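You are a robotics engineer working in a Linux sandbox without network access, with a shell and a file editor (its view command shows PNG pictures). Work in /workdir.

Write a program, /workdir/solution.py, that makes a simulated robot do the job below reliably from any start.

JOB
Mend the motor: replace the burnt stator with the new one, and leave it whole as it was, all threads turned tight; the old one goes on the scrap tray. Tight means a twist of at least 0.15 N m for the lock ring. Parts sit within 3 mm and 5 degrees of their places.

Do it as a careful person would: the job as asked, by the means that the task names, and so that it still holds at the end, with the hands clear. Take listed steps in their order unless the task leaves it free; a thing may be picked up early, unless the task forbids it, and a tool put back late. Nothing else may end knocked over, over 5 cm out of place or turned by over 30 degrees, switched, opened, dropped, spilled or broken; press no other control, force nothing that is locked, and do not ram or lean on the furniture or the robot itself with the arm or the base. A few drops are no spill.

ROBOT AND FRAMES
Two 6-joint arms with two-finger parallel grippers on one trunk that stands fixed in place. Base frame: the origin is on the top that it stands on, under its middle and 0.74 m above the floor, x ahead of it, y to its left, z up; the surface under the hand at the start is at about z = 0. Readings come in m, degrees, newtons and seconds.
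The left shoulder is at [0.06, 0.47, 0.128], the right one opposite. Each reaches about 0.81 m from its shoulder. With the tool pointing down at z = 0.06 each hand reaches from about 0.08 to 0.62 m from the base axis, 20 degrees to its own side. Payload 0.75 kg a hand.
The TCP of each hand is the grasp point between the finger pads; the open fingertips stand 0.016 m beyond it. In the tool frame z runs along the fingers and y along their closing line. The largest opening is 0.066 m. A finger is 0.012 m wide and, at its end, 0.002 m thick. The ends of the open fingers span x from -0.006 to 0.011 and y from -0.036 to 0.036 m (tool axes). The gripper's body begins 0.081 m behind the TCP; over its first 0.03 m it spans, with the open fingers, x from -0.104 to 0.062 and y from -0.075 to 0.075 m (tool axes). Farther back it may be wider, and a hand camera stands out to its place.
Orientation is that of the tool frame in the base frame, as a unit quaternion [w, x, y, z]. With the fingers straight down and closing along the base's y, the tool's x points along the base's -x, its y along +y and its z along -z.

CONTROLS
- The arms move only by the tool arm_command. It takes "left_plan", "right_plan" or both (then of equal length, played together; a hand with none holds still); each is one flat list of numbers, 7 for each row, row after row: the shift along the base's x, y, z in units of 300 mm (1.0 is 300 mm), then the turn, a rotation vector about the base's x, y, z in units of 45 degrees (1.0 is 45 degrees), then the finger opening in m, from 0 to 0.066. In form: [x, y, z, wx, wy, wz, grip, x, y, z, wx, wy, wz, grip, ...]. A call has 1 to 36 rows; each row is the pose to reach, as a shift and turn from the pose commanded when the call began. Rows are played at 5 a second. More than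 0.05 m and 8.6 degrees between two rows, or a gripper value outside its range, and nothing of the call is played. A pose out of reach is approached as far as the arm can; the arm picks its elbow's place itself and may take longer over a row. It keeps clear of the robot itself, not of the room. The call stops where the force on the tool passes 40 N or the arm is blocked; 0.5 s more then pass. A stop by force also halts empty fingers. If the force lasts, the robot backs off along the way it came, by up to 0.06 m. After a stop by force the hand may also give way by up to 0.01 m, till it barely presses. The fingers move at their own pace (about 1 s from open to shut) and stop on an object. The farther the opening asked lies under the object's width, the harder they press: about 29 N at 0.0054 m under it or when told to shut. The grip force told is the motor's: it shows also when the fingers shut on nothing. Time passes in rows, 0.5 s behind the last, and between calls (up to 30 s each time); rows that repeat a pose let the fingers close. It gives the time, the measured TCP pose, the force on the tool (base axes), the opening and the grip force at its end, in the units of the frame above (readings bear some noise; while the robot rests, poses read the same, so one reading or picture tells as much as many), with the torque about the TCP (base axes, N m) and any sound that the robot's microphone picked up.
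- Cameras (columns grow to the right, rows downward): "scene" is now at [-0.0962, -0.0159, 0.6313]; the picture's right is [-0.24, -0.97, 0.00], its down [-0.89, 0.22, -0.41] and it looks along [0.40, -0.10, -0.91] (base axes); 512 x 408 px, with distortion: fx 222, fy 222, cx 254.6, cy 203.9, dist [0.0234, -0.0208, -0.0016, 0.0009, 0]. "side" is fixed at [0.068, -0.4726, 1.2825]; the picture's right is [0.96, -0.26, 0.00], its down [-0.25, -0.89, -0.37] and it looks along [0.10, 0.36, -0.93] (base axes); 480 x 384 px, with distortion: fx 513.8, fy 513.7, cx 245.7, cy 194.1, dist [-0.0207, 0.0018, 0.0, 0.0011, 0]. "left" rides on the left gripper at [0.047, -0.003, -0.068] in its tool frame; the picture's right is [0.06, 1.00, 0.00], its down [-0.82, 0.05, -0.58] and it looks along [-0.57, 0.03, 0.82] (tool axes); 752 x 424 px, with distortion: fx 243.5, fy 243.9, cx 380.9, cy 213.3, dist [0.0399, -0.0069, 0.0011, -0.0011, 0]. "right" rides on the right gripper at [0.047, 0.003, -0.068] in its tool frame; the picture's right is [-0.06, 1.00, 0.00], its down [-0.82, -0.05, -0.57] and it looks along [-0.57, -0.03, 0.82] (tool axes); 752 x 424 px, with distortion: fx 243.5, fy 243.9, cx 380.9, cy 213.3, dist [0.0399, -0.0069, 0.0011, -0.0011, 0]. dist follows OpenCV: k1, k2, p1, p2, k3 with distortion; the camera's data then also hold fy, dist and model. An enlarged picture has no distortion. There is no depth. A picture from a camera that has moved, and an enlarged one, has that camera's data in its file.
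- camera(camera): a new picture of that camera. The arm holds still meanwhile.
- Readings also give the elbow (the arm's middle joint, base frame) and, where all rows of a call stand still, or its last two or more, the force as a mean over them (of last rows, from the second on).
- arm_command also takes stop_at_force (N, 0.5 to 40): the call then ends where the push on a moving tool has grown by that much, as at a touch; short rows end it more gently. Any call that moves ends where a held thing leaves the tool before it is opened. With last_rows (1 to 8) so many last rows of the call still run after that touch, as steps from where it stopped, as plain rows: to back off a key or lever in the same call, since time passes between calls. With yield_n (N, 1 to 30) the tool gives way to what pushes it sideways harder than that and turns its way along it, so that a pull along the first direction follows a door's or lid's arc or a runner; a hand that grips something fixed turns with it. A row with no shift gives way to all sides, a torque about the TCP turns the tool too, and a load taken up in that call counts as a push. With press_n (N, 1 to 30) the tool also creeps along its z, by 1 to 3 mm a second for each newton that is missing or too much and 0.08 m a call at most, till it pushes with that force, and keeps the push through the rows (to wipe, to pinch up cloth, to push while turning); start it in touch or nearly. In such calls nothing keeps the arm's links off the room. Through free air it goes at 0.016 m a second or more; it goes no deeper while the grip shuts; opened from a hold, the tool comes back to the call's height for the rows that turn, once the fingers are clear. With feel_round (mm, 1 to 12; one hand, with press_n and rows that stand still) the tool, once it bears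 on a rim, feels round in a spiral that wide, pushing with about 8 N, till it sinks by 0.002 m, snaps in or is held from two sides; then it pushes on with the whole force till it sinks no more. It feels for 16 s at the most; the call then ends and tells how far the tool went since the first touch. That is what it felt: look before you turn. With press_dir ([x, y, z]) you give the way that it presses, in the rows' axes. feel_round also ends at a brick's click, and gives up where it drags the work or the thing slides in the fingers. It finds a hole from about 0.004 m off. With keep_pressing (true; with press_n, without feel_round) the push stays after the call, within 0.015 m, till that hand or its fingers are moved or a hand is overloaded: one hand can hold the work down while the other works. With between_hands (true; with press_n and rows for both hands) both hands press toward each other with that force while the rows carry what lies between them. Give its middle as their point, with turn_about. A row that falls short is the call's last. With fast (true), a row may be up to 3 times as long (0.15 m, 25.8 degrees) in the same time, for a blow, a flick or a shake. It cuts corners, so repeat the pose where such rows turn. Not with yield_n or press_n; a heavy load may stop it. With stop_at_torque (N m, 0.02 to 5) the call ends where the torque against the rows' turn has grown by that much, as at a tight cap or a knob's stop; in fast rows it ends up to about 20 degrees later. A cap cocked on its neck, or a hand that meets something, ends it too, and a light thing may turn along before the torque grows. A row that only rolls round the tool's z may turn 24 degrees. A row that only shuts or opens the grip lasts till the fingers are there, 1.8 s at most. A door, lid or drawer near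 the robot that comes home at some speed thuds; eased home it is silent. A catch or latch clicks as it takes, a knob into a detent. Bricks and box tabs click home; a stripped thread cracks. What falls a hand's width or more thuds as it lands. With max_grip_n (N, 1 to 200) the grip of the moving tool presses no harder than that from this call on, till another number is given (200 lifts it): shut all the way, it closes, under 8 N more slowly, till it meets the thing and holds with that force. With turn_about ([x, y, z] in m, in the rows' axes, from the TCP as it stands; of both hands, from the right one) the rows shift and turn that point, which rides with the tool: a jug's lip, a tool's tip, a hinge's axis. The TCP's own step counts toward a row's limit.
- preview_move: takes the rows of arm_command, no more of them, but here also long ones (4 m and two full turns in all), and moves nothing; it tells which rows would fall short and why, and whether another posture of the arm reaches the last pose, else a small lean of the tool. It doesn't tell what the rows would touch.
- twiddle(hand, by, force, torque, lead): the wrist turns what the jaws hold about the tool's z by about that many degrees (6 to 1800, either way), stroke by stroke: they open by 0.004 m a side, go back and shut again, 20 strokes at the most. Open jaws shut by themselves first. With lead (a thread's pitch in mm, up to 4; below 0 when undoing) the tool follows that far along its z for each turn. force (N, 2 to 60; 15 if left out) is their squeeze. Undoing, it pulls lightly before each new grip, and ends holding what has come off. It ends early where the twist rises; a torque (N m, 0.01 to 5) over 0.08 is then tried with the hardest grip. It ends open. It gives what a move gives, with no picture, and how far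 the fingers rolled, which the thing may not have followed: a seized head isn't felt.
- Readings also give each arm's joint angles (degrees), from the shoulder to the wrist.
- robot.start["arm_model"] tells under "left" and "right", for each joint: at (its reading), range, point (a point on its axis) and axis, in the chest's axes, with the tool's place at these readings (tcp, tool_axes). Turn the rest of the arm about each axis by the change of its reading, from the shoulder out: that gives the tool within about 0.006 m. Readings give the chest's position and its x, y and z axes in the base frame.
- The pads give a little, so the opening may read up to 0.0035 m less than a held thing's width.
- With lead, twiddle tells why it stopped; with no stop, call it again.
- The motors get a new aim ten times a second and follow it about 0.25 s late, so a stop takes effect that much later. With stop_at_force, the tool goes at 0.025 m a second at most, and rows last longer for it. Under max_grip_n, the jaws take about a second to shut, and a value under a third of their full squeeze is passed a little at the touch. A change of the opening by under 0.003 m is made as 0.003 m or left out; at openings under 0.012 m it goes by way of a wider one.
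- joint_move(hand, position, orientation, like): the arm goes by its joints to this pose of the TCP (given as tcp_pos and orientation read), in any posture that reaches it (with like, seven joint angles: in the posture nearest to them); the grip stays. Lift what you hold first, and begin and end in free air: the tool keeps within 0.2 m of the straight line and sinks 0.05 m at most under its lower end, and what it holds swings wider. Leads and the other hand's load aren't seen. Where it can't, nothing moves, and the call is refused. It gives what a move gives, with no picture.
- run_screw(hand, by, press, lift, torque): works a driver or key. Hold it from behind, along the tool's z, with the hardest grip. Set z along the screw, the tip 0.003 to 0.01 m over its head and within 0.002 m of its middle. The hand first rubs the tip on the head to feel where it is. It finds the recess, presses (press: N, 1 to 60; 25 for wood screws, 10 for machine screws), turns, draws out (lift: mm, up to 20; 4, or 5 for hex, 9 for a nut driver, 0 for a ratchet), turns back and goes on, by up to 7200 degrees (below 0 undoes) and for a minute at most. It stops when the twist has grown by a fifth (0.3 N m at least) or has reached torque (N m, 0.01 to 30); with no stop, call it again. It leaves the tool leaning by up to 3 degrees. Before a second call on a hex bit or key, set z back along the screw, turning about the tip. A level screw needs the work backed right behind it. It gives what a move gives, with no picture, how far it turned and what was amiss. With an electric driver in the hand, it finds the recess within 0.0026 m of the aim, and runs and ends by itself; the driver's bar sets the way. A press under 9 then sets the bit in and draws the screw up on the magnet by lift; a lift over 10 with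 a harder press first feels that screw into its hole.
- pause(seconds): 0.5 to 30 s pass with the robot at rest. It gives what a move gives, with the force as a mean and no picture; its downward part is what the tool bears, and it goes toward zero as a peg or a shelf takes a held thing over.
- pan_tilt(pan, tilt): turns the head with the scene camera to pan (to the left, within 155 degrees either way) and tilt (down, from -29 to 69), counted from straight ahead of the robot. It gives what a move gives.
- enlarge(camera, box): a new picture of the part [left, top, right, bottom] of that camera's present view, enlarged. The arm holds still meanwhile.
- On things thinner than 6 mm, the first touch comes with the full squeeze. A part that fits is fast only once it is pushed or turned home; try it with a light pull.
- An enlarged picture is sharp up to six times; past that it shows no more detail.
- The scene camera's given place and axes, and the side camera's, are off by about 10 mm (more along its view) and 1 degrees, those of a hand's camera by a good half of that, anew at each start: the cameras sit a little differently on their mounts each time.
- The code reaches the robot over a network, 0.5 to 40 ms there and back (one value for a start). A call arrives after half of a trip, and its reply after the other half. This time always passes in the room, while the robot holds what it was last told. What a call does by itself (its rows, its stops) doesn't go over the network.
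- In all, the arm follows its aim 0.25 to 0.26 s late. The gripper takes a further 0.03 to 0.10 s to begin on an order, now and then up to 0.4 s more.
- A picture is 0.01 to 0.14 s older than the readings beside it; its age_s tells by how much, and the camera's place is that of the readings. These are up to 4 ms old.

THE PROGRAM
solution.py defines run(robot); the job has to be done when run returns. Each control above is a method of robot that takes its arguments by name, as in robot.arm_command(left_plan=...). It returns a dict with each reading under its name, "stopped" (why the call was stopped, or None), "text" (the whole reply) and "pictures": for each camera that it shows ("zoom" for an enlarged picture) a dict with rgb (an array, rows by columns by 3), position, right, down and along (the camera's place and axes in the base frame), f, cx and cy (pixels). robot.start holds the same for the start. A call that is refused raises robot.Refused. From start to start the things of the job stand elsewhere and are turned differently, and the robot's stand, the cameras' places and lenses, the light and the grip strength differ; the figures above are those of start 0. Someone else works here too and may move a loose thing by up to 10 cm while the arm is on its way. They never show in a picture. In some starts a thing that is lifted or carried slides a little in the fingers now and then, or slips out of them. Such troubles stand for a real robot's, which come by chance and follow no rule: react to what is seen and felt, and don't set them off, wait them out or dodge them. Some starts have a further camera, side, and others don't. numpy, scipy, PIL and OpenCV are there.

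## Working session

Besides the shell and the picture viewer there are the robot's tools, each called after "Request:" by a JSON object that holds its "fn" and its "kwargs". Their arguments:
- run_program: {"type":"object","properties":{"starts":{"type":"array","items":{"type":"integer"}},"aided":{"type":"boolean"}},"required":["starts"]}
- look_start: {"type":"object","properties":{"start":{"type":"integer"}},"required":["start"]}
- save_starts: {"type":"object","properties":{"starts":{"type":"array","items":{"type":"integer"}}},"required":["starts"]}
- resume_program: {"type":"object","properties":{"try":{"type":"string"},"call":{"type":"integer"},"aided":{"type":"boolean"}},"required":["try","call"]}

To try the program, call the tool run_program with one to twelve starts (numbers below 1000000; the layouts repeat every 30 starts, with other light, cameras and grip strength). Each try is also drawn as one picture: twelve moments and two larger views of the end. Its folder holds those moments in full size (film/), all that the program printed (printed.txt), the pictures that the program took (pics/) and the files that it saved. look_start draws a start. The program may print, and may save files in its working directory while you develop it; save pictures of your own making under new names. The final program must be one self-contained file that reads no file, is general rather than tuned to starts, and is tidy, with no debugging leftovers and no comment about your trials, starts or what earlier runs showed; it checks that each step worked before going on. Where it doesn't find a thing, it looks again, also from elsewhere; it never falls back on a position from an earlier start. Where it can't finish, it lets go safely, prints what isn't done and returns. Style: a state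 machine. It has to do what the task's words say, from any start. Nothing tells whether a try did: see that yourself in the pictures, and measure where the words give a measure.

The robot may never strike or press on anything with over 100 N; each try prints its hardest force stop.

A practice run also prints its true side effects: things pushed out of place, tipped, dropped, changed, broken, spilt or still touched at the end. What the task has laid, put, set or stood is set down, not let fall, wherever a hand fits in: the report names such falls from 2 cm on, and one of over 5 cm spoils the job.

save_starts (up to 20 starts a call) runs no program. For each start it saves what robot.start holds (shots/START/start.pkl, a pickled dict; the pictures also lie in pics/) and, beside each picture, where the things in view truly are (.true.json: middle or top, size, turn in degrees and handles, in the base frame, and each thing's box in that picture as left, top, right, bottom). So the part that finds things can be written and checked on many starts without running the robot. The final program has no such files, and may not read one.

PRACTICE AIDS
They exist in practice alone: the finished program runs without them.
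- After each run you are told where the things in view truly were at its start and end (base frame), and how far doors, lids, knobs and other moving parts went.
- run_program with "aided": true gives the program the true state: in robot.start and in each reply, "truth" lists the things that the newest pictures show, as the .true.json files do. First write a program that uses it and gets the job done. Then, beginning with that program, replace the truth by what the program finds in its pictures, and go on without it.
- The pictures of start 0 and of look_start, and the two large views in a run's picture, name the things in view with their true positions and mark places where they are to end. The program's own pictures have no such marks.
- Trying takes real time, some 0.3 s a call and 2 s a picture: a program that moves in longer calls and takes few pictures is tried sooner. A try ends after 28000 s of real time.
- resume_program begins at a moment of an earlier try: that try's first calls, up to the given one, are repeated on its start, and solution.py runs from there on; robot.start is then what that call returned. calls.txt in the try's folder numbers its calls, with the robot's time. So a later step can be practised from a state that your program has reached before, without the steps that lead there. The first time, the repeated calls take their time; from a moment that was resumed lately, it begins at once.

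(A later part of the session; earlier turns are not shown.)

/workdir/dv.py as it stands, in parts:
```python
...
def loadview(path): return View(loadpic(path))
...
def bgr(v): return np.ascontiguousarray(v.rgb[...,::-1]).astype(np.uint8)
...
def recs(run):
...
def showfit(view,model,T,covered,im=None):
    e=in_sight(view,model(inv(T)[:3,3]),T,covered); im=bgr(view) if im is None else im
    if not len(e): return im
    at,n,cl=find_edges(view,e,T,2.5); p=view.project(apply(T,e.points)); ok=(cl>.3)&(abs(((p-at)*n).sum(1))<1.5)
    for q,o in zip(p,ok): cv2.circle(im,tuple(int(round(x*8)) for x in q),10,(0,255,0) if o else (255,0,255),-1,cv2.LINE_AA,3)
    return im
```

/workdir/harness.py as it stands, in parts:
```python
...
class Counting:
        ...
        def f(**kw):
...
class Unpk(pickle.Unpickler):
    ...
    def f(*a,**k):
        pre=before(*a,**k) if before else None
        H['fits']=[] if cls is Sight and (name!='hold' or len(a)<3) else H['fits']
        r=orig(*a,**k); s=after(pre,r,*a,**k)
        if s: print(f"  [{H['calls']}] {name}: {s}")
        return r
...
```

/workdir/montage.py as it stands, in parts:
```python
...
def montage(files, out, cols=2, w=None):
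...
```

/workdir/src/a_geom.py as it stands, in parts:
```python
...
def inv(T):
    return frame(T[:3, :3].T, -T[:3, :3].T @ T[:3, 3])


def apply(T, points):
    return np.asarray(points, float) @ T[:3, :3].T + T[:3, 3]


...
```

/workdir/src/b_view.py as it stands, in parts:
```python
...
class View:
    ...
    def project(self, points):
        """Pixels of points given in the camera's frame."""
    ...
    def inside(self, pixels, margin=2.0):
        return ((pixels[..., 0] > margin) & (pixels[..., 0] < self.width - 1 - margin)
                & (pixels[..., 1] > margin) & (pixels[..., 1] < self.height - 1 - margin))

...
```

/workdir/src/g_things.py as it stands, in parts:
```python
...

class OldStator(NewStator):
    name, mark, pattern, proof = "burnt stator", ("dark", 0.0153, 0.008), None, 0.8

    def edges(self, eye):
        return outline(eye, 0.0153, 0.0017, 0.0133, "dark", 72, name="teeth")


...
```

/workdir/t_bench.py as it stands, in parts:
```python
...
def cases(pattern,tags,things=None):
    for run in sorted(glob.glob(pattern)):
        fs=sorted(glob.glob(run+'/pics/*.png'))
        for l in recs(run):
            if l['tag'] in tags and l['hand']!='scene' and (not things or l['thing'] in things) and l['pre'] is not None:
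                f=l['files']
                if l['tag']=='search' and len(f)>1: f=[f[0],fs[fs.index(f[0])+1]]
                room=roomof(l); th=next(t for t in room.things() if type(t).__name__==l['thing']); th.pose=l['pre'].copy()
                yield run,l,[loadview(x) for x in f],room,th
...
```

Request:
{"fn": "run_program", "kwargs": {"starts": [15,16,17,18,39,40], "aided": true}}

```text
start 15: the program ran to its end; ended at 896 s after 754 calls; force stops 0; side effects: none; picture: runs/044_start15/film.png
truly, at the start (base frame, m): thrust stand middle [0.25, -0.041, 0.043], turned -58.0 degrees; new stator middle [0.305, 0.226, 0.012], turned -104.0 degrees; lock ring middle [0.25, -0.041, 0.08], turned -58.0 degrees; propeller rotor middle [0.25, -0.041, 0.087], turned -58.0 degrees; wire guard middle [0.25, -0.041, 0.085], turned -58.0 degrees; burnt stator middle [0.25, -0.041, 0.069], turned -58.0 degrees; scrap tray top [0.263, -0.338, 0.004], turned -119.0 degrees; scrap tray middle [0.263, -0.338, 0.014], turned -119.0 degrees; motor leaflet middle [0.549, -0.009, 0.133], turned -86.0 degrees; spares tray middle [0.305, 0.226, 0.007], turned -104.0 degrees
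truly, at the end (base frame, m): thrust stand middle [0.25, -0.041, 0.043], turned -58.0 degrees; new stator middle [0.249, -0.041, 0.069], turned -148.0 degrees; lock ring middle [0.25, -0.041, 0.08], turned -74.0 degrees; propeller rotor middle [0.25, -0.041, 0.087], turned -61.0 degrees; wire guard middle [0.25, -0.041, 0.085], turned -58.0 degrees; burnt stator middle [0.266, -0.341, 0.012], turned -102.0 degrees; scrap tray top [0.266, -0.342, 0.004], turned -120.0 degrees; scrap tray middle [0.266, -0.342, 0.014], turned -120.0 degrees; spares tray middle [0.306, 0.226, 0.007], turned -104.0 degrees
!drop rotor from [4.0, -134.0, 71.0] -> [([0.203, -0.27, 0.018], 111)]
!drop lock ring from [111.0, -207.0, 44.0] -> [([0.344, -0.219, 0.005], 0)]
!drop burnt stator from [-47.0, -208.0, 130.0] -> [([0.229, -0.176, 0.008], 0)]
Trying to fit the new stator: the left arm was stopped: stopped in row 3 (left hand): the held thing left the tool; the commanded pose is now the meas
!drop rotor from [-62.0, -164.0, 43.0] -> [([0.178, -0.222, 0.027], 0)]
!== END call 754 t=896.5 real 1425s cpu 63s

start 16: the program ran to its end; ended at 733 s after 668 calls; force stops 0; side effects: none; picture: runs/044_start16/film.png
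truly, at the start (base frame, m): thrust stand middle [0.202, 0.023, 0.043], turned -115.0 degrees; new stator middle [0.24, 0.258, 0.012], turned -98.0 degrees; lock ring middle [0.202, 0.023, 0.08], turned -115.0 degrees; propeller rotor middle [0.202, 0.023, 0.087], turned -115.0 degrees; wire guard middle [0.202, 0.023, 0.085], turned -115.0 degrees; scrap tray top [0.168, -0.249, 0.004], turned -122.0 degrees; motor leaflet middle [0.464, 0.005, 0.133], turned -88.0 degrees; spares tray middle [0.24, 0.258, 0.007], turned -98.0 degrees; scrap tray middle [0.168, -0.249, 0.014], turned -122.0 degrees
truly, at the end (base frame, m): thrust stand middle [0.202, 0.023, 0.043], turned -115.0 degrees; new stator middle [0.24, 0.258, 0.012], turned -98.0 degrees; lock ring middle [0.331, 0.552, 0.005], turned 34.0 degrees; propeller rotor middle [0.352, -0.452, 0.027], turned -85.0 degrees; wire guard middle [0.441, 0.442, 0.073], turned -47.0 degrees; burnt stator middle [0.202, 0.023, 0.069], turned -115.0 degrees; scrap tray top [0.168, -0.249, 0.004], turned -122.0 degrees; spares tray middle [0.24, 0.258, 0.007], turned -98.0 degrees; scrap tray middle [0.168, -0.249, 0.014], turned -122.0 degrees
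!drop lock ring from [-59.0, 163.0, 89.0] -> [([0.176, 0.107, 0.023], 41)]
Trying to unscrew the lock ring: the lock ring can't be taken squarely.
Trying to unscrew the lock ring: the lock ring can't be taken squarely.
Trying to unscrew the lock ring: the lock ring can't be taken squarely.
Trying to unscrew the lock ring: the lock ring can't be taken squarely.
Trying to unscrew the lock ring: the lock ring can't be taken squarely.
!== GIVE_UP call 668 t=733.4 real 1000s cpu 83s

start 17: the program ran to its end; ended at 815 s after 684 calls; force stops 0; side effects: none; picture: runs/044_start17/film.png
truly, at the start (base frame, m): thrust stand middle [0.29, -0.036, 0.043], turned -142.0 degrees; new stator middle [0.33, 0.23, 0.012], turned -110.0 degrees; lock ring middle [0.29, -0.036, 0.08], turned -142.0 degrees; propeller rotor middle [0.29, -0.036, 0.087], turned -142.0 degrees; wire guard middle [0.29, -0.036, 0.085], turned -142.0 degrees; burnt stator middle [0.29, -0.036, 0.069], turned -142.0 degrees; scrap tray top [0.443, -0.311, 0.004], turned -106.0 degrees; motor leaflet middle [0.564, 0.057, 0.133], turned -89.0 degrees; spares tray middle [0.33, 0.23, 0.007], turned -110.0 degrees; scrap tray middle [0.443, -0.311, 0.014], turned -106.0 degrees
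truly, at the end (base frame, m): thrust stand middle [0.29, -0.036, 0.043], turned -142.0 degrees; new stator middle [0.29, -0.036, 0.069], turned -76.0 degrees; lock ring middle [0.29, -0.036, 0.08], turned 27.0 degrees; propeller rotor middle [0.29, -0.036, 0.087], turned -141.0 degrees; wire guard middle [0.29, -0.036, 0.085], turned -142.0 degrees; burnt stator middle [0.446, -0.312, 0.012], turned -160.0 degrees; scrap tray top [0.443, -0.311, 0.004], turned -106.0 degrees; scrap tray middle [0.443, -0.311, 0.014], turned -106.0 degrees; spares tray middle [0.33, 0.23, 0.007], turned -110.0 degrees
!drop burnt stator from [64.0, -145.0, 126.0] -> [([0.337, -0.173, 0.008], 0)]
!drop new stator from [48.0, 267.0, 43.0] -> [([0.33, 0.23, 0.012], 0)]
!== END call 684 t=815.4 real 1265s cpu 48s

start 18: the program ran to its end; ended at 464 s after 337 calls; force stops 0; side effects: none; picture: runs/044_start18/film.png
truly, at the start (base frame, m): thrust stand middle [0.26, 0.052, 0.043], turned -42.0 degrees; new stator middle [0.34, 0.321, 0.012], turned -115.0 degrees; lock ring middle [0.26, 0.052, 0.08], turned -42.0 degrees; propeller rotor middle [0.26, 0.052, 0.087], turned -42.0 degrees; wire guard middle [0.26, 0.052, 0.085], turned -42.0 degrees; scrap tray top [0.358, -0.233, 0.004], turned -105.0 degrees; scrap tray middle [0.358, -0.233, 0.014], turned -105.0 degrees; spares tray middle [0.34, 0.321, 0.007], turned -115.0 degrees; motor leaflet middle [0.585, 0.072, 0.133], turned -81.0 degrees
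truly, at the end (base frame, m): thrust stand middle [0.259, 0.054, 0.043], turned -42.0 degrees; new stator middle [0.34, 0.321, 0.012], turned -115.0 degrees; lock ring middle [0.561, 0.579, 0.005], turned -23.0 degrees; propeller rotor middle [0.404, 0.544, 0.027], turned 136.0 degrees; wire guard middle [0.122, 0.219, 0.073], turned -121.0 degrees; burnt stator middle [0.259, 0.054, 0.069], turned -42.0 degrees; scrap tray top [0.358, -0.233, 0.004], turned -105.0 degrees; spares tray middle [0.34, 0.321, 0.007], turned -115.0 degrees; motor leaflet middle [0.585, 0.072, 0.133], turned -81.0 degrees; scrap tray middle [0.358, -0.233, 0.014], turned -105.0 degrees
!drop wire guard from [16.0, 65.0, 148.0] -> [([0.262, 0.047, 0.097], 0)]
!drop lock ring from [30.0, 80.0, 98.0] -> [([0.304, 0.138, 0.012], 47)]
!drop burnt stator from [-33.0, -88.0, 128.0] -> [([0.259, 0.054, 0.069], 0)]
Trying to put the burnt stator on the scrap tray: arm_command was refused: row 16 steps farther than a row can; nothing moved.
Trying to put the burnt stator on the scrap tray: the right arm was stopped: right hand out of reach, approached as far as the arm can.
Trying to put the burnt stator on the scrap tray: the burnt stator isn't seen where it was expected.
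Trying to get back to a safe pose: arm_command was refused: row 3 steps farther than a row can; nothing moved.
Trying to put the burnt stator on the scrap tray: the right arm was stopped: right hand out of reach, approached as far as the arm can.
!== GIVE_UP call 337 t=463.9 real 602s cpu 59s

start 39: the program ran to its end; ended at 189 s after 149 calls; force stops 0; side effects: none; picture: runs/044_start39/film.png
truly, at the start (base frame, m): thrust stand middle [0.221, -0.063, 0.043], turned -103.0 degrees; new stator middle [0.255, 0.213, 0.012], turned -96.0 degrees; propeller rotor middle [0.221, -0.063, 0.087], turned -103.0 degrees; wire guard middle [0.221, -0.063, 0.085], turned -103.0 degrees; scrap tray top [0.25, -0.29, 0.004], turned -124.0 degrees; motor leaflet middle [0.484, -0.07, 0.133], turned -87.0 degrees; scrap tray middle [0.25, -0.29, 0.014], turned -124.0 degrees; spares tray middle [0.255, 0.213, 0.007], turned -96.0 degrees
truly, at the end (base frame, m): thrust stand middle [0.221, -0.063, 0.043], turned -103.0 degrees; new stator middle [0.255, 0.213, 0.012], turned -96.0 degrees; lock ring middle [0.221, -0.063, 0.08], turned -103.0 degrees; propeller rotor middle [0.221, -0.063, 0.087], turned -103.0 degrees; wire guard middle [0.175, -0.129, 0.083], turned -123.0 degrees; burnt stator middle [0.221, -0.063, 0.069], turned -103.0 degrees; scrap tray top [0.25, -0.29, 0.004], turned -124.0 degrees; scrap tray middle [0.25, -0.29, 0.014], turned -124.0 degrees; motor leaflet middle [0.484, -0.07, 0.133], turned -87.0 degrees; spares tray middle [0.255, 0.213, 0.007], turned -96.0 degrees
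!drop wire guard from [-51.0, -142.0, 86.0] -> [([0.175, -0.129, 0.083], 9)]
Trying to take the guard off: the wire guard isn't seen where it was expected.
Trying to take the guard off: the wire guard isn't seen where it was expected.
Trying to take the guard off: the wire guard isn't seen where it was expected.
Trying to take the guard off: the wire guard isn't seen where it was expected.
Trying to take the guard off: the wire guard isn't seen where it was expected.
!== GIVE_UP call 149 t=188.0 real 307s cpu 79s

start 40: the program ran to its end; ended at 378 s after 286 calls; force stops 0; side effects: none; picture: runs/044_start40/film.png
truly, at the start (base frame, m): thrust stand middle [0.26, 0.037, 0.043], turned -93.0 degrees; new stator middle [0.275, 0.28, 0.012], turned -125.0 degrees; lock ring middle [0.26, 0.037, 0.08], turned -93.0 degrees; propeller rotor middle [0.26, 0.037, 0.087], turned -93.0 degrees; wire guard middle [0.26, 0.037, 0.085], turned -93.0 degrees; burnt stator middle [0.26, 0.037, 0.069], turned -93.0 degrees; scrap tray top [0.287, -0.206, 0.004], turned -98.0 degrees; motor leaflet middle [0.516, -0.086, 0.133], turned -93.0 degrees; spares tray middle [0.275, 0.28, 0.007], turned -125.0 degrees; scrap tray middle [0.287, -0.206, 0.014], turned -98.0 degrees
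truly, at the end (base frame, m): thrust stand middle [0.26, 0.037, 0.043], turned -93.0 degrees; new stator middle [0.276, 0.281, 0.012], turned -124.0 degrees; lock ring middle [0.26, 0.037, 0.08], turned -93.0 degrees; propeller rotor middle [0.26, 0.037, 0.087], turned -93.0 degrees; wire guard middle [0.273, 0.201, 0.085], turned -78.0 degrees; scrap tray top [0.287, -0.206, 0.004], turned -98.0 degrees; scrap tray middle [0.287, -0.206, 0.014], turned -98.0 degrees; spares tray middle [0.278, 0.281, 0.007], turned -124.0 degrees; motor leaflet middle [0.516, -0.086, 0.133], turned -93.0 degrees
!drop wire guard from [14.0, 218.0, 70.0] -> [([0.273, 0.201, 0.085], 9)]
Trying to take the guard off: the wire guard isn't seen where it was expected.
Trying to take the guard off: the wire guard isn't seen where it was expected.
Trying to take the guard off: the wire guard isn't seen where it was expected.
Trying to take the guard off: the wire guard isn't seen where it was expected.
Trying to get back to a safe pose: the wire guard isn't seen anywhere.
!== GIVE_UP call 286 t=374.4 real 601s cpu 171s
```

```bash
cd /workdir && sed -n '/!drop lock/,$p' runs/044_start16/log.txt | cut -c1-200 | head -36; echo ......; sed -n '/== SCRAP/,$p' runs/044_start18/log.txt | cut -c1-200 | head -24
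```

```text
!drop lock ring from [-59.0, 163.0, 89.0] -> [([0.176, 0.107, 0.023], 41)]
Trying to unscrew the lock ring: drop.
== RECOVER call 174 t=261.9 real 346s cpu 21s
  [180] fly: miss [ 0.4  1.1 -4.5] l tip=[156.9 186.1 204.5] roll=-1 lean=[-1.4  2.4] F=[-1.3  4.3 -3. ] w=0.0659
  [182] search: left True 0.91/90 lock ring [184.4 109.2  25.8] yaw 44.7 moved [ 27.2 -77.9  25.8]
== RING_OFF call 182 t=273.4 real 358s cpu 22s
  [185] fly: miss [-1.   1.3 -2.2] l tip=[187.4 105.3  81.8] roll=-4 lean=[-11.8   4.6] F=[-0.2 -1.2  3.4] w=0.0659
  [187] locate: True 0.88/1 lock ring [187.  108.1  21.4] yaw 44.7 moved [ 2.5 -1.1 -4.4]
  [191] locate: True 0.87/1 lock ring [186.3 108.5  21. ] yaw 44.6 moved [-0.7  0.3 -0.4]
  [194] grip: tilt 35 hold [-0.3 -0.6 -0.4] l tip=[187.4 107.9  22. ] roll=-4 lean=[-11.6   5.4] F=[-1.4  3.3  1.7] w=0.0224 part=[186.3 108.5  21. ] lean 41.1 yaw 44.6
  [198] fly: miss [-1.8 -1.5 -3.8] l tip=[332.6 544.5  35.3] roll=-85 lean=[  0.5 -34.3] F=[0.2 1.2 3.1] w=0.0224 part=[332.2 544.   33.8] lean 0.5 yaw 74.9
  [200] hold: 0.98 [ 0.3  0.5 -0. ] [ 1.6 -0.3 -1.1] l tip=[332.6 544.5  35.3] roll=-85 lean=[  0.5 -34.3] F=[0.2 1.2 3.1] w=0.0224 part=[332.4 544.5  33.7] lean 1.4 yaw 74.9
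  [208] feel: True 10.0:2 8.2:1 6.2:3 4.2:2 2.1:3 0.3:3 0.1:6
  [211] release: l tip=[332.7 540.6   2.1] roll=-85 lean=[  2.4 -34.6] F=[ 0.   1.7 -2.4] w=0.0224 part=[332.5 540.7   0.5] lean 0.9 yaw 74.4
  [213] locate: True 0.99/1 lock ring [334.  540.   -1.6] yaw 74.4 moved [ 1.5 -0.6 -2.1]
  [216] fly: miss [-0.4  0.1  0.5] l tip=[334.4 539.9  52.9] roll=-86 lean=[ -0.2 -35.2] F=[-4.4 -3.2 -1.2] w=0.0659
  [218] search: left True 0.99/6 lock ring [334.4 540.9  -1.9] yaw 73.6 moved [ 0.4  0.8 -0.3]
  [222] locate: True 0.98/1 lock ring [333.6 540.2  -1.7] yaw 73.5 moved [-0.8 -0.6  0.2]
  [224] grip: tilt 35 hold [1.5 0.2 2.1] l tip=[333.5 540.1   2.9] roll=-86 lean=[ -0.3 -35. ] F=[0.5 1.4 3.3] w=0.0221 part=[333.6 540.2  -1.7] lean 0.0 yaw 73.5
  [226] fly: miss [ 1.9  1.  -1.3] l tip=[324.1 555.4  35.9] roll=-86 lean=[  0.  -35.3] F=[0.8 1.  2.7] w=0.0221 part=[324.3 555.5  31.3] lean 0.4 yaw 78.1
  [228] hold: 0.98 [-0.8 -0.   0.1] [-0.5  0.2  0.4] l tip=[324.1 555.4  35.9] roll=-86 lean=[  0.  -35.3] F=[0.8 1.  2.7] w=0.0221 part=[324.8 555.   31.6] lean 0.9 yaw 78.1
  [237] feel: True 10.7:3 8.9:3 6.7:3 4.8:2 3.0:4 0.5:3 -1.3:4 -1.5:8
  [240] release: l tip=[327.4 557.1   3.5] roll=-86 lean=[ -1.  -35.2] F=[ 0.6  0.5 -4.2] w=0.0221 part=[328.  556.6  -0.7] lean 0.1 yaw 77.7
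  [242] locate: True 0.99/1 lock ring [328.7 557.1  -1.7] yaw 77.7 moved [ 0.7  0.5 -1. ]
  [247] fly: miss [ 0.4  1.6 -1.3] l tip=[328.3 555.5  54.6] roll=66 lean=[-0.1 34.9] F=[1.2 0.3 3. ] w=0.0659
  [249] search: left True 1.00/6 lock ring [328.4 558.9  -4. ] yaw 77.6 moved [-0.3  1.8 -2.3]
  [253] locate: True 0.95/1 lock ring [327.5 558.   -3.9] yaw 77.6 moved [-0.9 -0.9  0.1]
  [255] grip: tilt -35 hold [-2.8  0.4  2.2] l tip=[328.2 557.1   1.5] roll=65 lean=[-0.2 35. ] F=[-0.5 -0.1  3.6] w=0.0221 part=[327.5 558.   -3.9] lean 0.0 yaw 77.6
  [258] fly: miss [-0.  -0.6 -0.6] l tip=[326.9 556.3  36. ] roll=66 lean=[-0.2 34.9] F=[1.5 0.2 3.6] w=0.0221 part=[326.2 557.1  30.6] lean 0.1 yaw 78.8
  [260] hold: 1.00 [ 0.4 -0.1  0.1] [-1.3  0.8 -0.9] l tip=[326.9 556.3  36. ] roll=66 lean=[-0.2 34.9] F=[1.5 0.2 3.6] w=0.0221 part=[326.4 556.7  30.7] lean 1.7 yaw 78.8
  [270] feel: True 9.5:3 7.4:2 6.0:3 4.0:3 1.9:2 0.3:3 -2.0:3 -3.7:6 -3.9:10
  [273] release: l tip=[328.6 556.6   1.9] roll=66 lean=[-2.2 34.2] F=[ 0.   0.7 -1.6] w=0.0221 part=[328.3 557.2  -3.4] lean 0.5 yaw 78.2
  [275] locate: True 0.99/1 lock ring [328.8 557.7  -3.5] yaw 78.2 moved [ 0.5  0.6 -0.1]
Trying to unscrew the lock ring: the lock ring can't be taken squarely.
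== RECOVER call 275 t=378.6 real 493s cpu 34s
== RING_OFF call 279 t=383.8 real 497s cpu 34s
......
== SCRAP_STATOR call 271 t=369.2 real 487s cpu 35s
  [273] fly: miss [ -8.2  -0.9 -13.7] l tip=[378.3 470.9 263.7] roll=-2 lean=[-2.9  1.6] F=[4.7 0.4 3.6] w=0.0386
  [274] fly: miss [-1.5  2.4  0.8] r tip=[255.8  11.2 209.2] roll=0 lean=[  0.2 -19.4] F=[-3.8 -8.3 -3.4] w=0.0661
  [275] stand: 0.95/5 corr [ 2.4 -3.7  3.1] [ 3.8  5.4 -2.8] thrust stand [269.2  50.7   0. ] yaw -42.5
  [278] fly: miss [ 1.5 -1.6 -1.8] r tip=[267.7  52.2 119. ] roll=10 lean=[ -0.1 -15.2] F=[0.9 1.6 3.3] w=0.0661
  [279] stand: 0.90/2 corr [ 2.2 -0.9 -0.3] [-0.2  0.2 -0. ] thrust stand [269.2  50.7   0. ] yaw -42.5
  [283] stand: 0.91/2 corr [ 0.6 -0.3 -0.4] [-0.1 -0.  -0.1] thrust stand [269.2  50.7   0. ] yaw -42.5
  [287] grip: tilt 15 hold [ 0.1 -0.2  0.7] r tip=[269.   50.7  67.9] roll=10 lean=[  0.2 -14.9] F=[-3.5 -8.3  0.4] w=0.0297 part=[269.2  50.7  62.2] lean 0.0 yaw -42.5
!drop burnt stator from [-33.0, -88.0, 128.0] -> [([0.259, 0.054, 0.069], 0)]
Trying to put the burnt stator on the scrap tray: drop.
== RECOVER call 292 t=401.3 real 523s cpu 39s
  [298] fly: miss [ 2.4 -0.6 -4.7] r tip=[218.9 -73.8 204.7] roll=-0 lean=[-0.2 -0.4] F=[-1.8 -7.6 -4.2] w=0.0661
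  [303] search: right True 0.77/276 burnt stator [298.4  86.6   7.4] yaw -48.9 moved [ 62.  124.    7.4]
== SCRAP_STATOR call 303 t=409.2 real 540s cpu 43s
  [306] fly: miss [2.8 0.4 5.8] r tip=[295.6  86.2  56.6] roll=-12 lean=[  0.1 -15. ] F=[2.  6.1 2.3] w=0.0661
  [308] search: right True 0.87/90 burnt stator [268.5  78.3  26. ] yaw 78.0 moved [-29.9  -8.3  18.6]
Trying to put the burnt stator on the scrap tray: arm_command was refused: row 16 steps farther than a row can; nothing moved.
== RECOVER call 310 t=424.9 real 555s cpu 48s
== SCRAP_STATOR call 314 t=429.9 real 560s cpu 48s
      [316] right hand out of reach, approached as far as the arm can: row 17 (row 17: the arm is stretched; short by 0.002 m and 4.0 degrees) None
Trying to put the burnt stator on the scrap tray: the right arm was stopped: right hand out of reach, approached as far as the arm can.
== RECOVER call 316 t=437.5 real 570s cpu 51s
== SCRAP_STATOR call 320 t=442.4 real 574s cpu 51s
  [323] fly: miss [ 5.1 10.3  3.3] r tip=[270.3  66.5  67.7] roll=101 lean=[-0.7 -5.5] F=[-0.3 -1.   2.5] w=0.0661
```

```bash
cd /workdir && sed -n '/!drop wire/,$p' runs/044_start39/log.txt | cut -c1-170 | head -16; echo ......; sed -n '/!drop wire/,$p' runs/044_start40/log.txt | cut -c1-170 | head -16;  echo ......; sed -n '/!drop wire/,/== ROTOR/p' runs/044_start18/log.txt | cut -c1-170 | head -16
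```

```text
!drop wire guard from [-51.0, -142.0, 86.0] -> [([0.175, -0.129, 0.083], 9)]
Trying to take the guard off: drop.
== RECOVER call 38 t=53.3 real 85s cpu 14s
  [43] fly: miss [ 0.6  0.6 -3.9] r tip=[ 141.3 -243.1  203.9] roll=-0 lean=[ 0.8 -0.2] F=[1.4 3.4 1.4] w=0.0661
  [48] search: right True 0.39/264 wire guard [ 164.7 -140.6    8.1] yaw 9.2 moved [ 9.2 64.3  8.1]
== GUARD_OFF call 48 t=61.2 real 104s cpu 19s
  [51] fly: miss [ 0.4 -0.3 -1.1] r tip=[ 164.3 -140.3  187.2] roll=-18 lean=[ 0.  -0.2] F=[2.9 5.1 1.3] w=0.0661
  [54] search: right False 0.34/132 wire guard [ 164.7 -140.6    8.1] yaw 9.2 moved [0. 0. 0.]
Trying to take the guard off: the wire guard isn't seen where it was expected.
== RECOVER call 54 t=71.6 real 118s cpu 23s
  [60] fly: miss [-0.4 -0.1 -0. ] r tip=[ 153.  -178.6  200. ] roll=0 lean=[0.3 0.1] F=[1.2 0.2 2.6] w=0.0661
  [65] search: right False 0.42/264 wire guard [ 164.7 -140.6    8.1] yaw 9.2 moved [0. 0. 0.]
  [67] fly: miss [1.1 0.2 3.1] r tip=[ 369.  -470.3  246.9] roll=-0 lean=[-0.4  0.4] F=[ 3.2  0.9 -0.8] w=0.0661
  [73] search: scene True 0.38/132 wire guard [ 159.1 -132.4    5.6] yaw 9.6 moved [-5.6  8.2 -2.5]
  [75] fly: miss [-0.1 -0.8  1.9] r tip=[ 147.9 -169.9  198.1] roll=0 lean=[-0.3  0.3] F=[0.4 0.  1.8] w=0.0661
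  [80] search: right True 0.31/264 wire guard [ 163.3 -133.3    6.1] yaw 10.3 moved [ 4.2 -0.9  0.5]
......
!drop wire guard from [14.0, 218.0, 70.0] -> [([0.273, 0.201, 0.085], 9)]
Trying to take the guard off: drop.
== RECOVER call 44 t=62.4 real 96s cpu 15s
  [50] fly: miss [-0.  -0.3 -1.5] l tip=[253.8 281.7 201.5] roll=-0 lean=[ 0.  -0.1] F=[ 3.3 -4.2  2.5] w=0.0659
  [55] search: left True 0.24/264 wire guard [278.4 198.2   2.6] yaw 11.3 moved [ -4.  -55.3   2.6]
== GUARD_OFF call 55 t=70.2 real 114s cpu 20s
  [58] fly: miss [ 0.9  1.7 -0.3] l tip=[277.5 196.4 180.9] roll=18 lean=[-0.2  0.2] F=[ 3.6 -4.8  2.2] w=0.0659
  [61] search: left False 0.28/132 wire guard [278.4 198.2   2.6] yaw 11.3 moved [0. 0. 0.]
Trying to take the guard off: the wire guard isn't seen where it was expected.
== RECOVER call 61 t=80.4 real 128s cpu 24s
  [67] fly: miss [ 0.  -1.5 -0.1] l tip=[253.3 230.8 200.1] roll=-0 lean=[-0.   0.2] F=[ 4.6 -3.4  2. ] w=0.0659
  [72] search: left False 0.34/264 wire guard [278.4 198.2   2.6] yaw 11.3 moved [0. 0. 0.]
  [74] fly: miss [-2.3  0.5  2.4] l tip=[372.2 469.6 247.6] roll=0 lean=[0.2 0.2] F=[-1.4 -0.1 -1.5] w=0.0659
  [80] search: scene True 0.29/132 wire guard [280.4 201.3  10. ] yaw -31.9 moved [2.  3.1 7.4]
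  [82] fly: miss [1.7 0.  1.2] l tip=[253.3 232.2 198.8] roll=0 lean=[0.  0.4] F=[1.1 0.6 2.1] w=0.0659
  [87] search: left False 0.30/264 wire guard [280.4 201.3  10. ] yaw -31.9 moved [0. 0. 0.]
......
!drop wire guard from [16.0, 65.0, 148.0] -> [([0.262, 0.047, 0.097], 0)]
Trying to take the guard off: drop.
== RECOVER call 42 t=61.0 real 84s cpu 13s
  [48] fly: miss [ 0.8 -1.3 -0.2] l tip=[262.9 150.9 200.2] roll=0 lean=[0.  0.3] F=[-0.1 -1.3  2.4] w=0.0661
  [50] search: left True 0.84/33 wire guard [273.1  39.3  18.8] yaw -42.1 moved [-12.  -76.5  18.8]
== GUARD_OFF call 50 t=69.0 real 93s cpu 14s
  [52] fly: miss [-1.1 -1.   0.6] l tip=[274.3  40.3 196.3] roll=-27 lean=[ -0.5 -19.7] F=[-3.5  5.5 -2.7] w=0.0661
  [54] search: left True 0.92/33 wire guard [271.3  43.2  21.4] yaw -42.1 moved [-1.8  4.   2.6]
  [58] locate: True 0.91/34 wire guard [271.2  43.8  21.6] yaw -42.1 moved [-0.2  0.5  0.3]
  [62] grip: tilt 20 hold [ 0.3 -0.1 -0.6] l tip=[271.3  43.3 149.1] roll=-28 lean=[  0.1 -20.6] F=[ 1.2 -1.   2.6] w=0.0232 part=[271.2  43.8  21.6] lean 0.0 yaw -42.1
  [65] fly: miss [ 1.7  1.3 -0.2] l tip=[125.2 217.3 157.7] roll=-106 lean=[ -0.3 -21. ] F=[-0.1  0.   0.3] w=0.0232 part=[124.4 218.1  30.2] lean 0.6 yaw -120.1
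  [67] hold: 0.42 [ 0.5  1.2 -0.6] [-0.4 -1.3  0.2] l tip=[125.2 217.3 157.7] roll=-106 lean=[ -0.3 -21. ] F=[-0.1  0.   0.3] w=0.0232 part=[125.4 217.1  30.6] lean 1.8 y
  [75] feel: True 9.8:0 7.4:0 6.0:1 4.2:1 2.3:1 -0.1:2 -1.2:5
  [78] release: l tip=[122.8 218.3 125.7] roll=-104 lean=[ -0.3 -19.2] F=[ 2.3 -3.6 -2.6] w=0.0232 part=[127.  219.2  -1.3] lean 0.1 yaw -119.9
  [80] locate: True 0.90/34 wire guard [128.7 213.1  -3.8] yaw -119.9 moved [ 1.7 -6.  -2.5]
== ROTOR_OFF call 80 t=102.2 real 150s cpu 19s
```

```bash
cd /workdir && cat > t_x.py <<'E'
from t_bench import *
ims=[]
for run,calls in (('runs/044_start18',(303,308)),('runs/037_start10',(217,)),('runs/044_start15',None),('runs/044_start17',None)):
    n=0
    for l in recs(run):
        if l['thing']!='OldStator' or l['tag']!='search' or (calls and l['call'] not in calls) or n>=(2 if calls else 1): continue
        n+=1; fs=sorted(glob.glob(run+'/pics/*.png'),key=lambda f:int(f.split('/')[-1].split('_')[0])); T=inv(l['cam'])@l['pose']
        cand=[loadview(f) for f in fs[fs.index(l['files'][0]):fs.index(l['files'][-1])+1]]
        v=max(cand,key=lambda v:v.focal[0]*v.inside(v.project(T[:3,3]),60))
        im=showfit(v,OldStator().model,T,None,np.clip(255*(bgr(v)/255.)**.6,0,255).astype(np.uint8)); c=v.project(apply(T,[0,0,.007])).astype(int); r=int(v.focal[0]*.04/T[2,3])
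        ims.append(cv2.copyMakeBorder(im,r,r,r,r,0)[c[1]:c[1]+2*r,c[0]:c[0]+2*r])
montage(ims,'v/a.png',3,400)
E
python3 t_x.py
```

```text
(no output)
```

View /workdir/v/a.png

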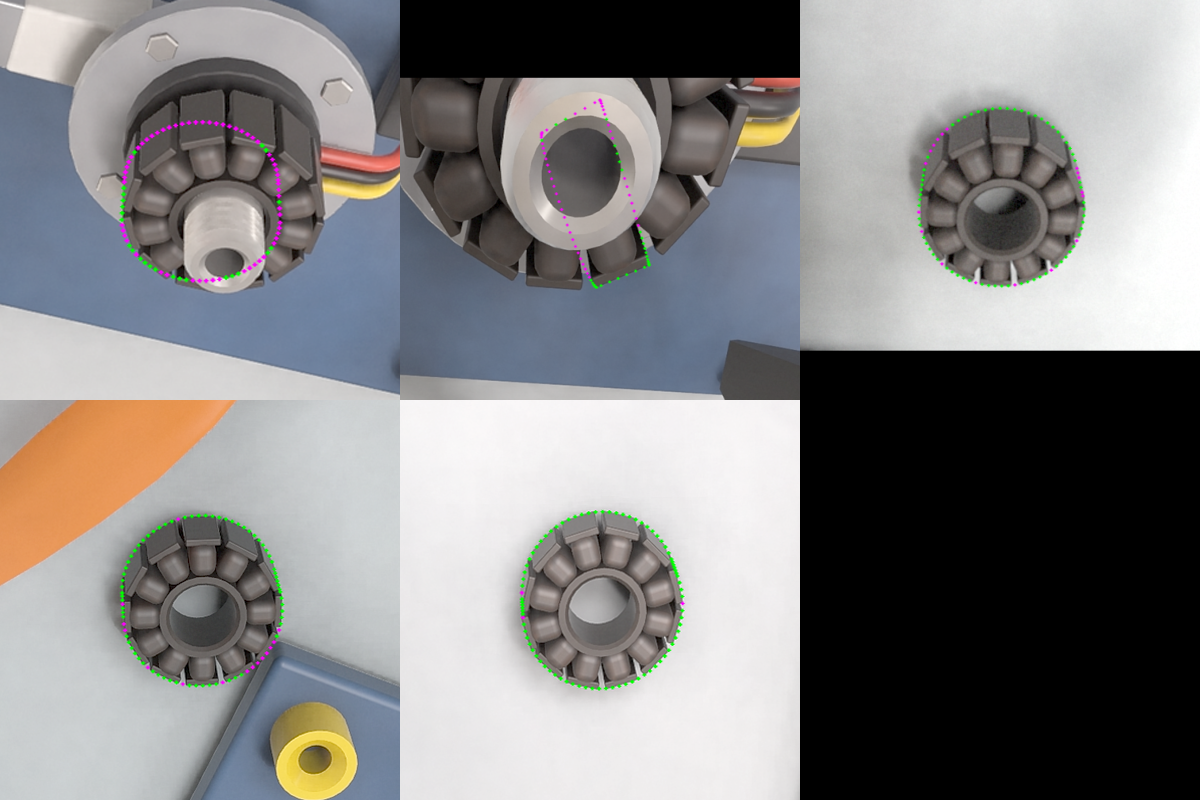

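```bash
cd /workdir && grep -n "share(\"\|share('\|doubt\|covariance\|\.names\|name=\|\"light\"" src/*.py harness.py | cut -c1-150; cat src/d_fingers.py
```

```text
src/b_view.py:58:                "light": lambda: np.sqrt(np.minimum(np.minimum(r, g), b) / 255) * 1.5,
src/c_fit.py:10:    def __init__(self, points=(), along=(), inward=(), colour="", name=""):
src/c_fit.py:45:def line(a, b, inward, colour, count=10, name=""):
src/c_fit.py:50:def circle(radius, z, colour, count=36, middle=(0, 0), name="", inward=None):
src/c_fit.py:62:def outline(eye, radius, low, high, colour, count=36, middle=(0, 0), name="", bevel=0.0):
src/c_fit.py:160:    """A model's pose in the camera's frame, with its covariance and the share of its edges that agree."""
src/c_fit.py:162:    def __init__(self, pose, covariance, names, agree):
src/c_fit.py:163:        self.pose, self.covariance, self.names, self.agree = pose, covariance, names, agree
src/c_fit.py:166:        these = np.isin(self.names, names) if names else np.ones(len(self.names), bool)
src/c_fit.py:169:    def doubt(self, point=(0, 0, 0)):
src/c_fit.py:172:        return float(np.sqrt(np.linalg.eigvalsh(J @ self.covariance @ J.T)[-1]))
src/g_things.py:70:        edges += outline(eye, 0.0248, 0.051, 0.055, "-blue", 48, name="flange")
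src/g_things.py:71:        return edges + circle(0.0029, 0.0863, "dark", 16, name="hole")
src/g_things.py:166:        edges = outline(eye, 0.012, 0.1248, 0.1453, "yellow", 48, name="knob", bevel=0.001)
src/g_things.py:168:            edges += wire(circle(radius, z, "wire", 48, name="cage"), 0.0013)
src/g_things.py:191:        return (outline(eye, 0.0188, 0.0, shoulder, "teal", 64, name="bell", bevel=0.001)
src/g_things.py:192:                + outline(eye, 0.009, 0.043, 0.0534, "any", 32, name="nut", bevel=0.001))
src/g_things.py:204:        return (outline(eye, 0.0119, 0.0, 0.0088, "yellow", 56, name="rim")
src/g_things.py:205:                + circle(0.0061, 0.0088, "any", 24, name="bore"))
src/g_things.py:218:        return (outline(eye, 0.0153, 0.0017, 0.0133, "green", 72, name="teeth")
src/g_things.py:219:                + circle(0.00835, face, "green", 36, name="hub") + circle(0.0063, face, "any", 24, name="bore"))
src/g_things.py:226:        return outline(eye, 0.0153, 0.0017, 0.0133, "dark", 72, name="teeth")
src/i_sight.py:6:SURE = 0.8      # the share that leaves no doubt
harness.py:63:spy(Sight,'stand',lambda p,r,s,a,*x:(rec('stand',a,s.room.stand,p),f"{[f for f in H['fits'] if 'plate' in f.names or 'socket' in f.names

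# ---------------------------------------------------------------- the fingers (tool frame)

TIP = np.array([0.0025, 0.0, 0.016])
FINGER_BACK = np.array([0.171, 0.403, -0.899])
FINGER_FAR = np.array([-0.337, 0.093, -0.937])


def finger_corners(opening, side):
    flip = np.array([1, side, 1])
    inner = TIP + (0.005, side * opening / 2, 0)
    return inner + (0, side * 0.0016, 0), inner, inner - 0.01 * EX, FINGER_BACK * flip, FINGER_FAR * flip


def finger_edges(opening):
    edges = Edges()
    for side in (-1, 1):
        outer, inner, far, back, down = finger_corners(opening, side)
        edges += line(outer + 0.001 * back, outer + 0.016 * back, -side * EY, "dark", 14, "finger")
        edges += line(inner, far, side * EY, "dark", 14, "finger")
        edges += line(far + 0.001 * down, far + 0.03 * down, side * EY, "dark", 14, "finger")
    return edges


def finger_cover(tool_in_camera, opening):
    stencil = Stencil()
    for side in (-1, 1):
        outer, inner, far, back, down = finger_corners(opening - 0.0008, side)
        outer, inner, bulge = outer + 0.0005 * EZ, inner + 0.0005 * EZ, outer + 0.036 * back + 0.002 * EX
        stencil.fill(apply(tool_in_camera, [inner, outer, bulge, bulge + side * 0.2 * EY,
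                                            far + 0.08 * down + side * 0.3 * EY, far + 0.08 * down, far]))
    return stencil


def find_fingers(views, guess, opening):
    """The tool's frame in its camera's frame."""
    def model(eye):
        return finger_edges(opening)

    tries = [best_shift(views[0], model, shift(0, 0, depth * MM) @ guess, 0.2) for depth in range(-21, 22, 7)]
    fits = [refine(views, model, pose, [0.02] * 3 + [0.4] * 3, [25, 12, 6, 4], prior=guess)
            for pose, _ in sorted(tries, key=lambda t: -t[1])[:3]]
    return max(fits, key=Fit.share)
```

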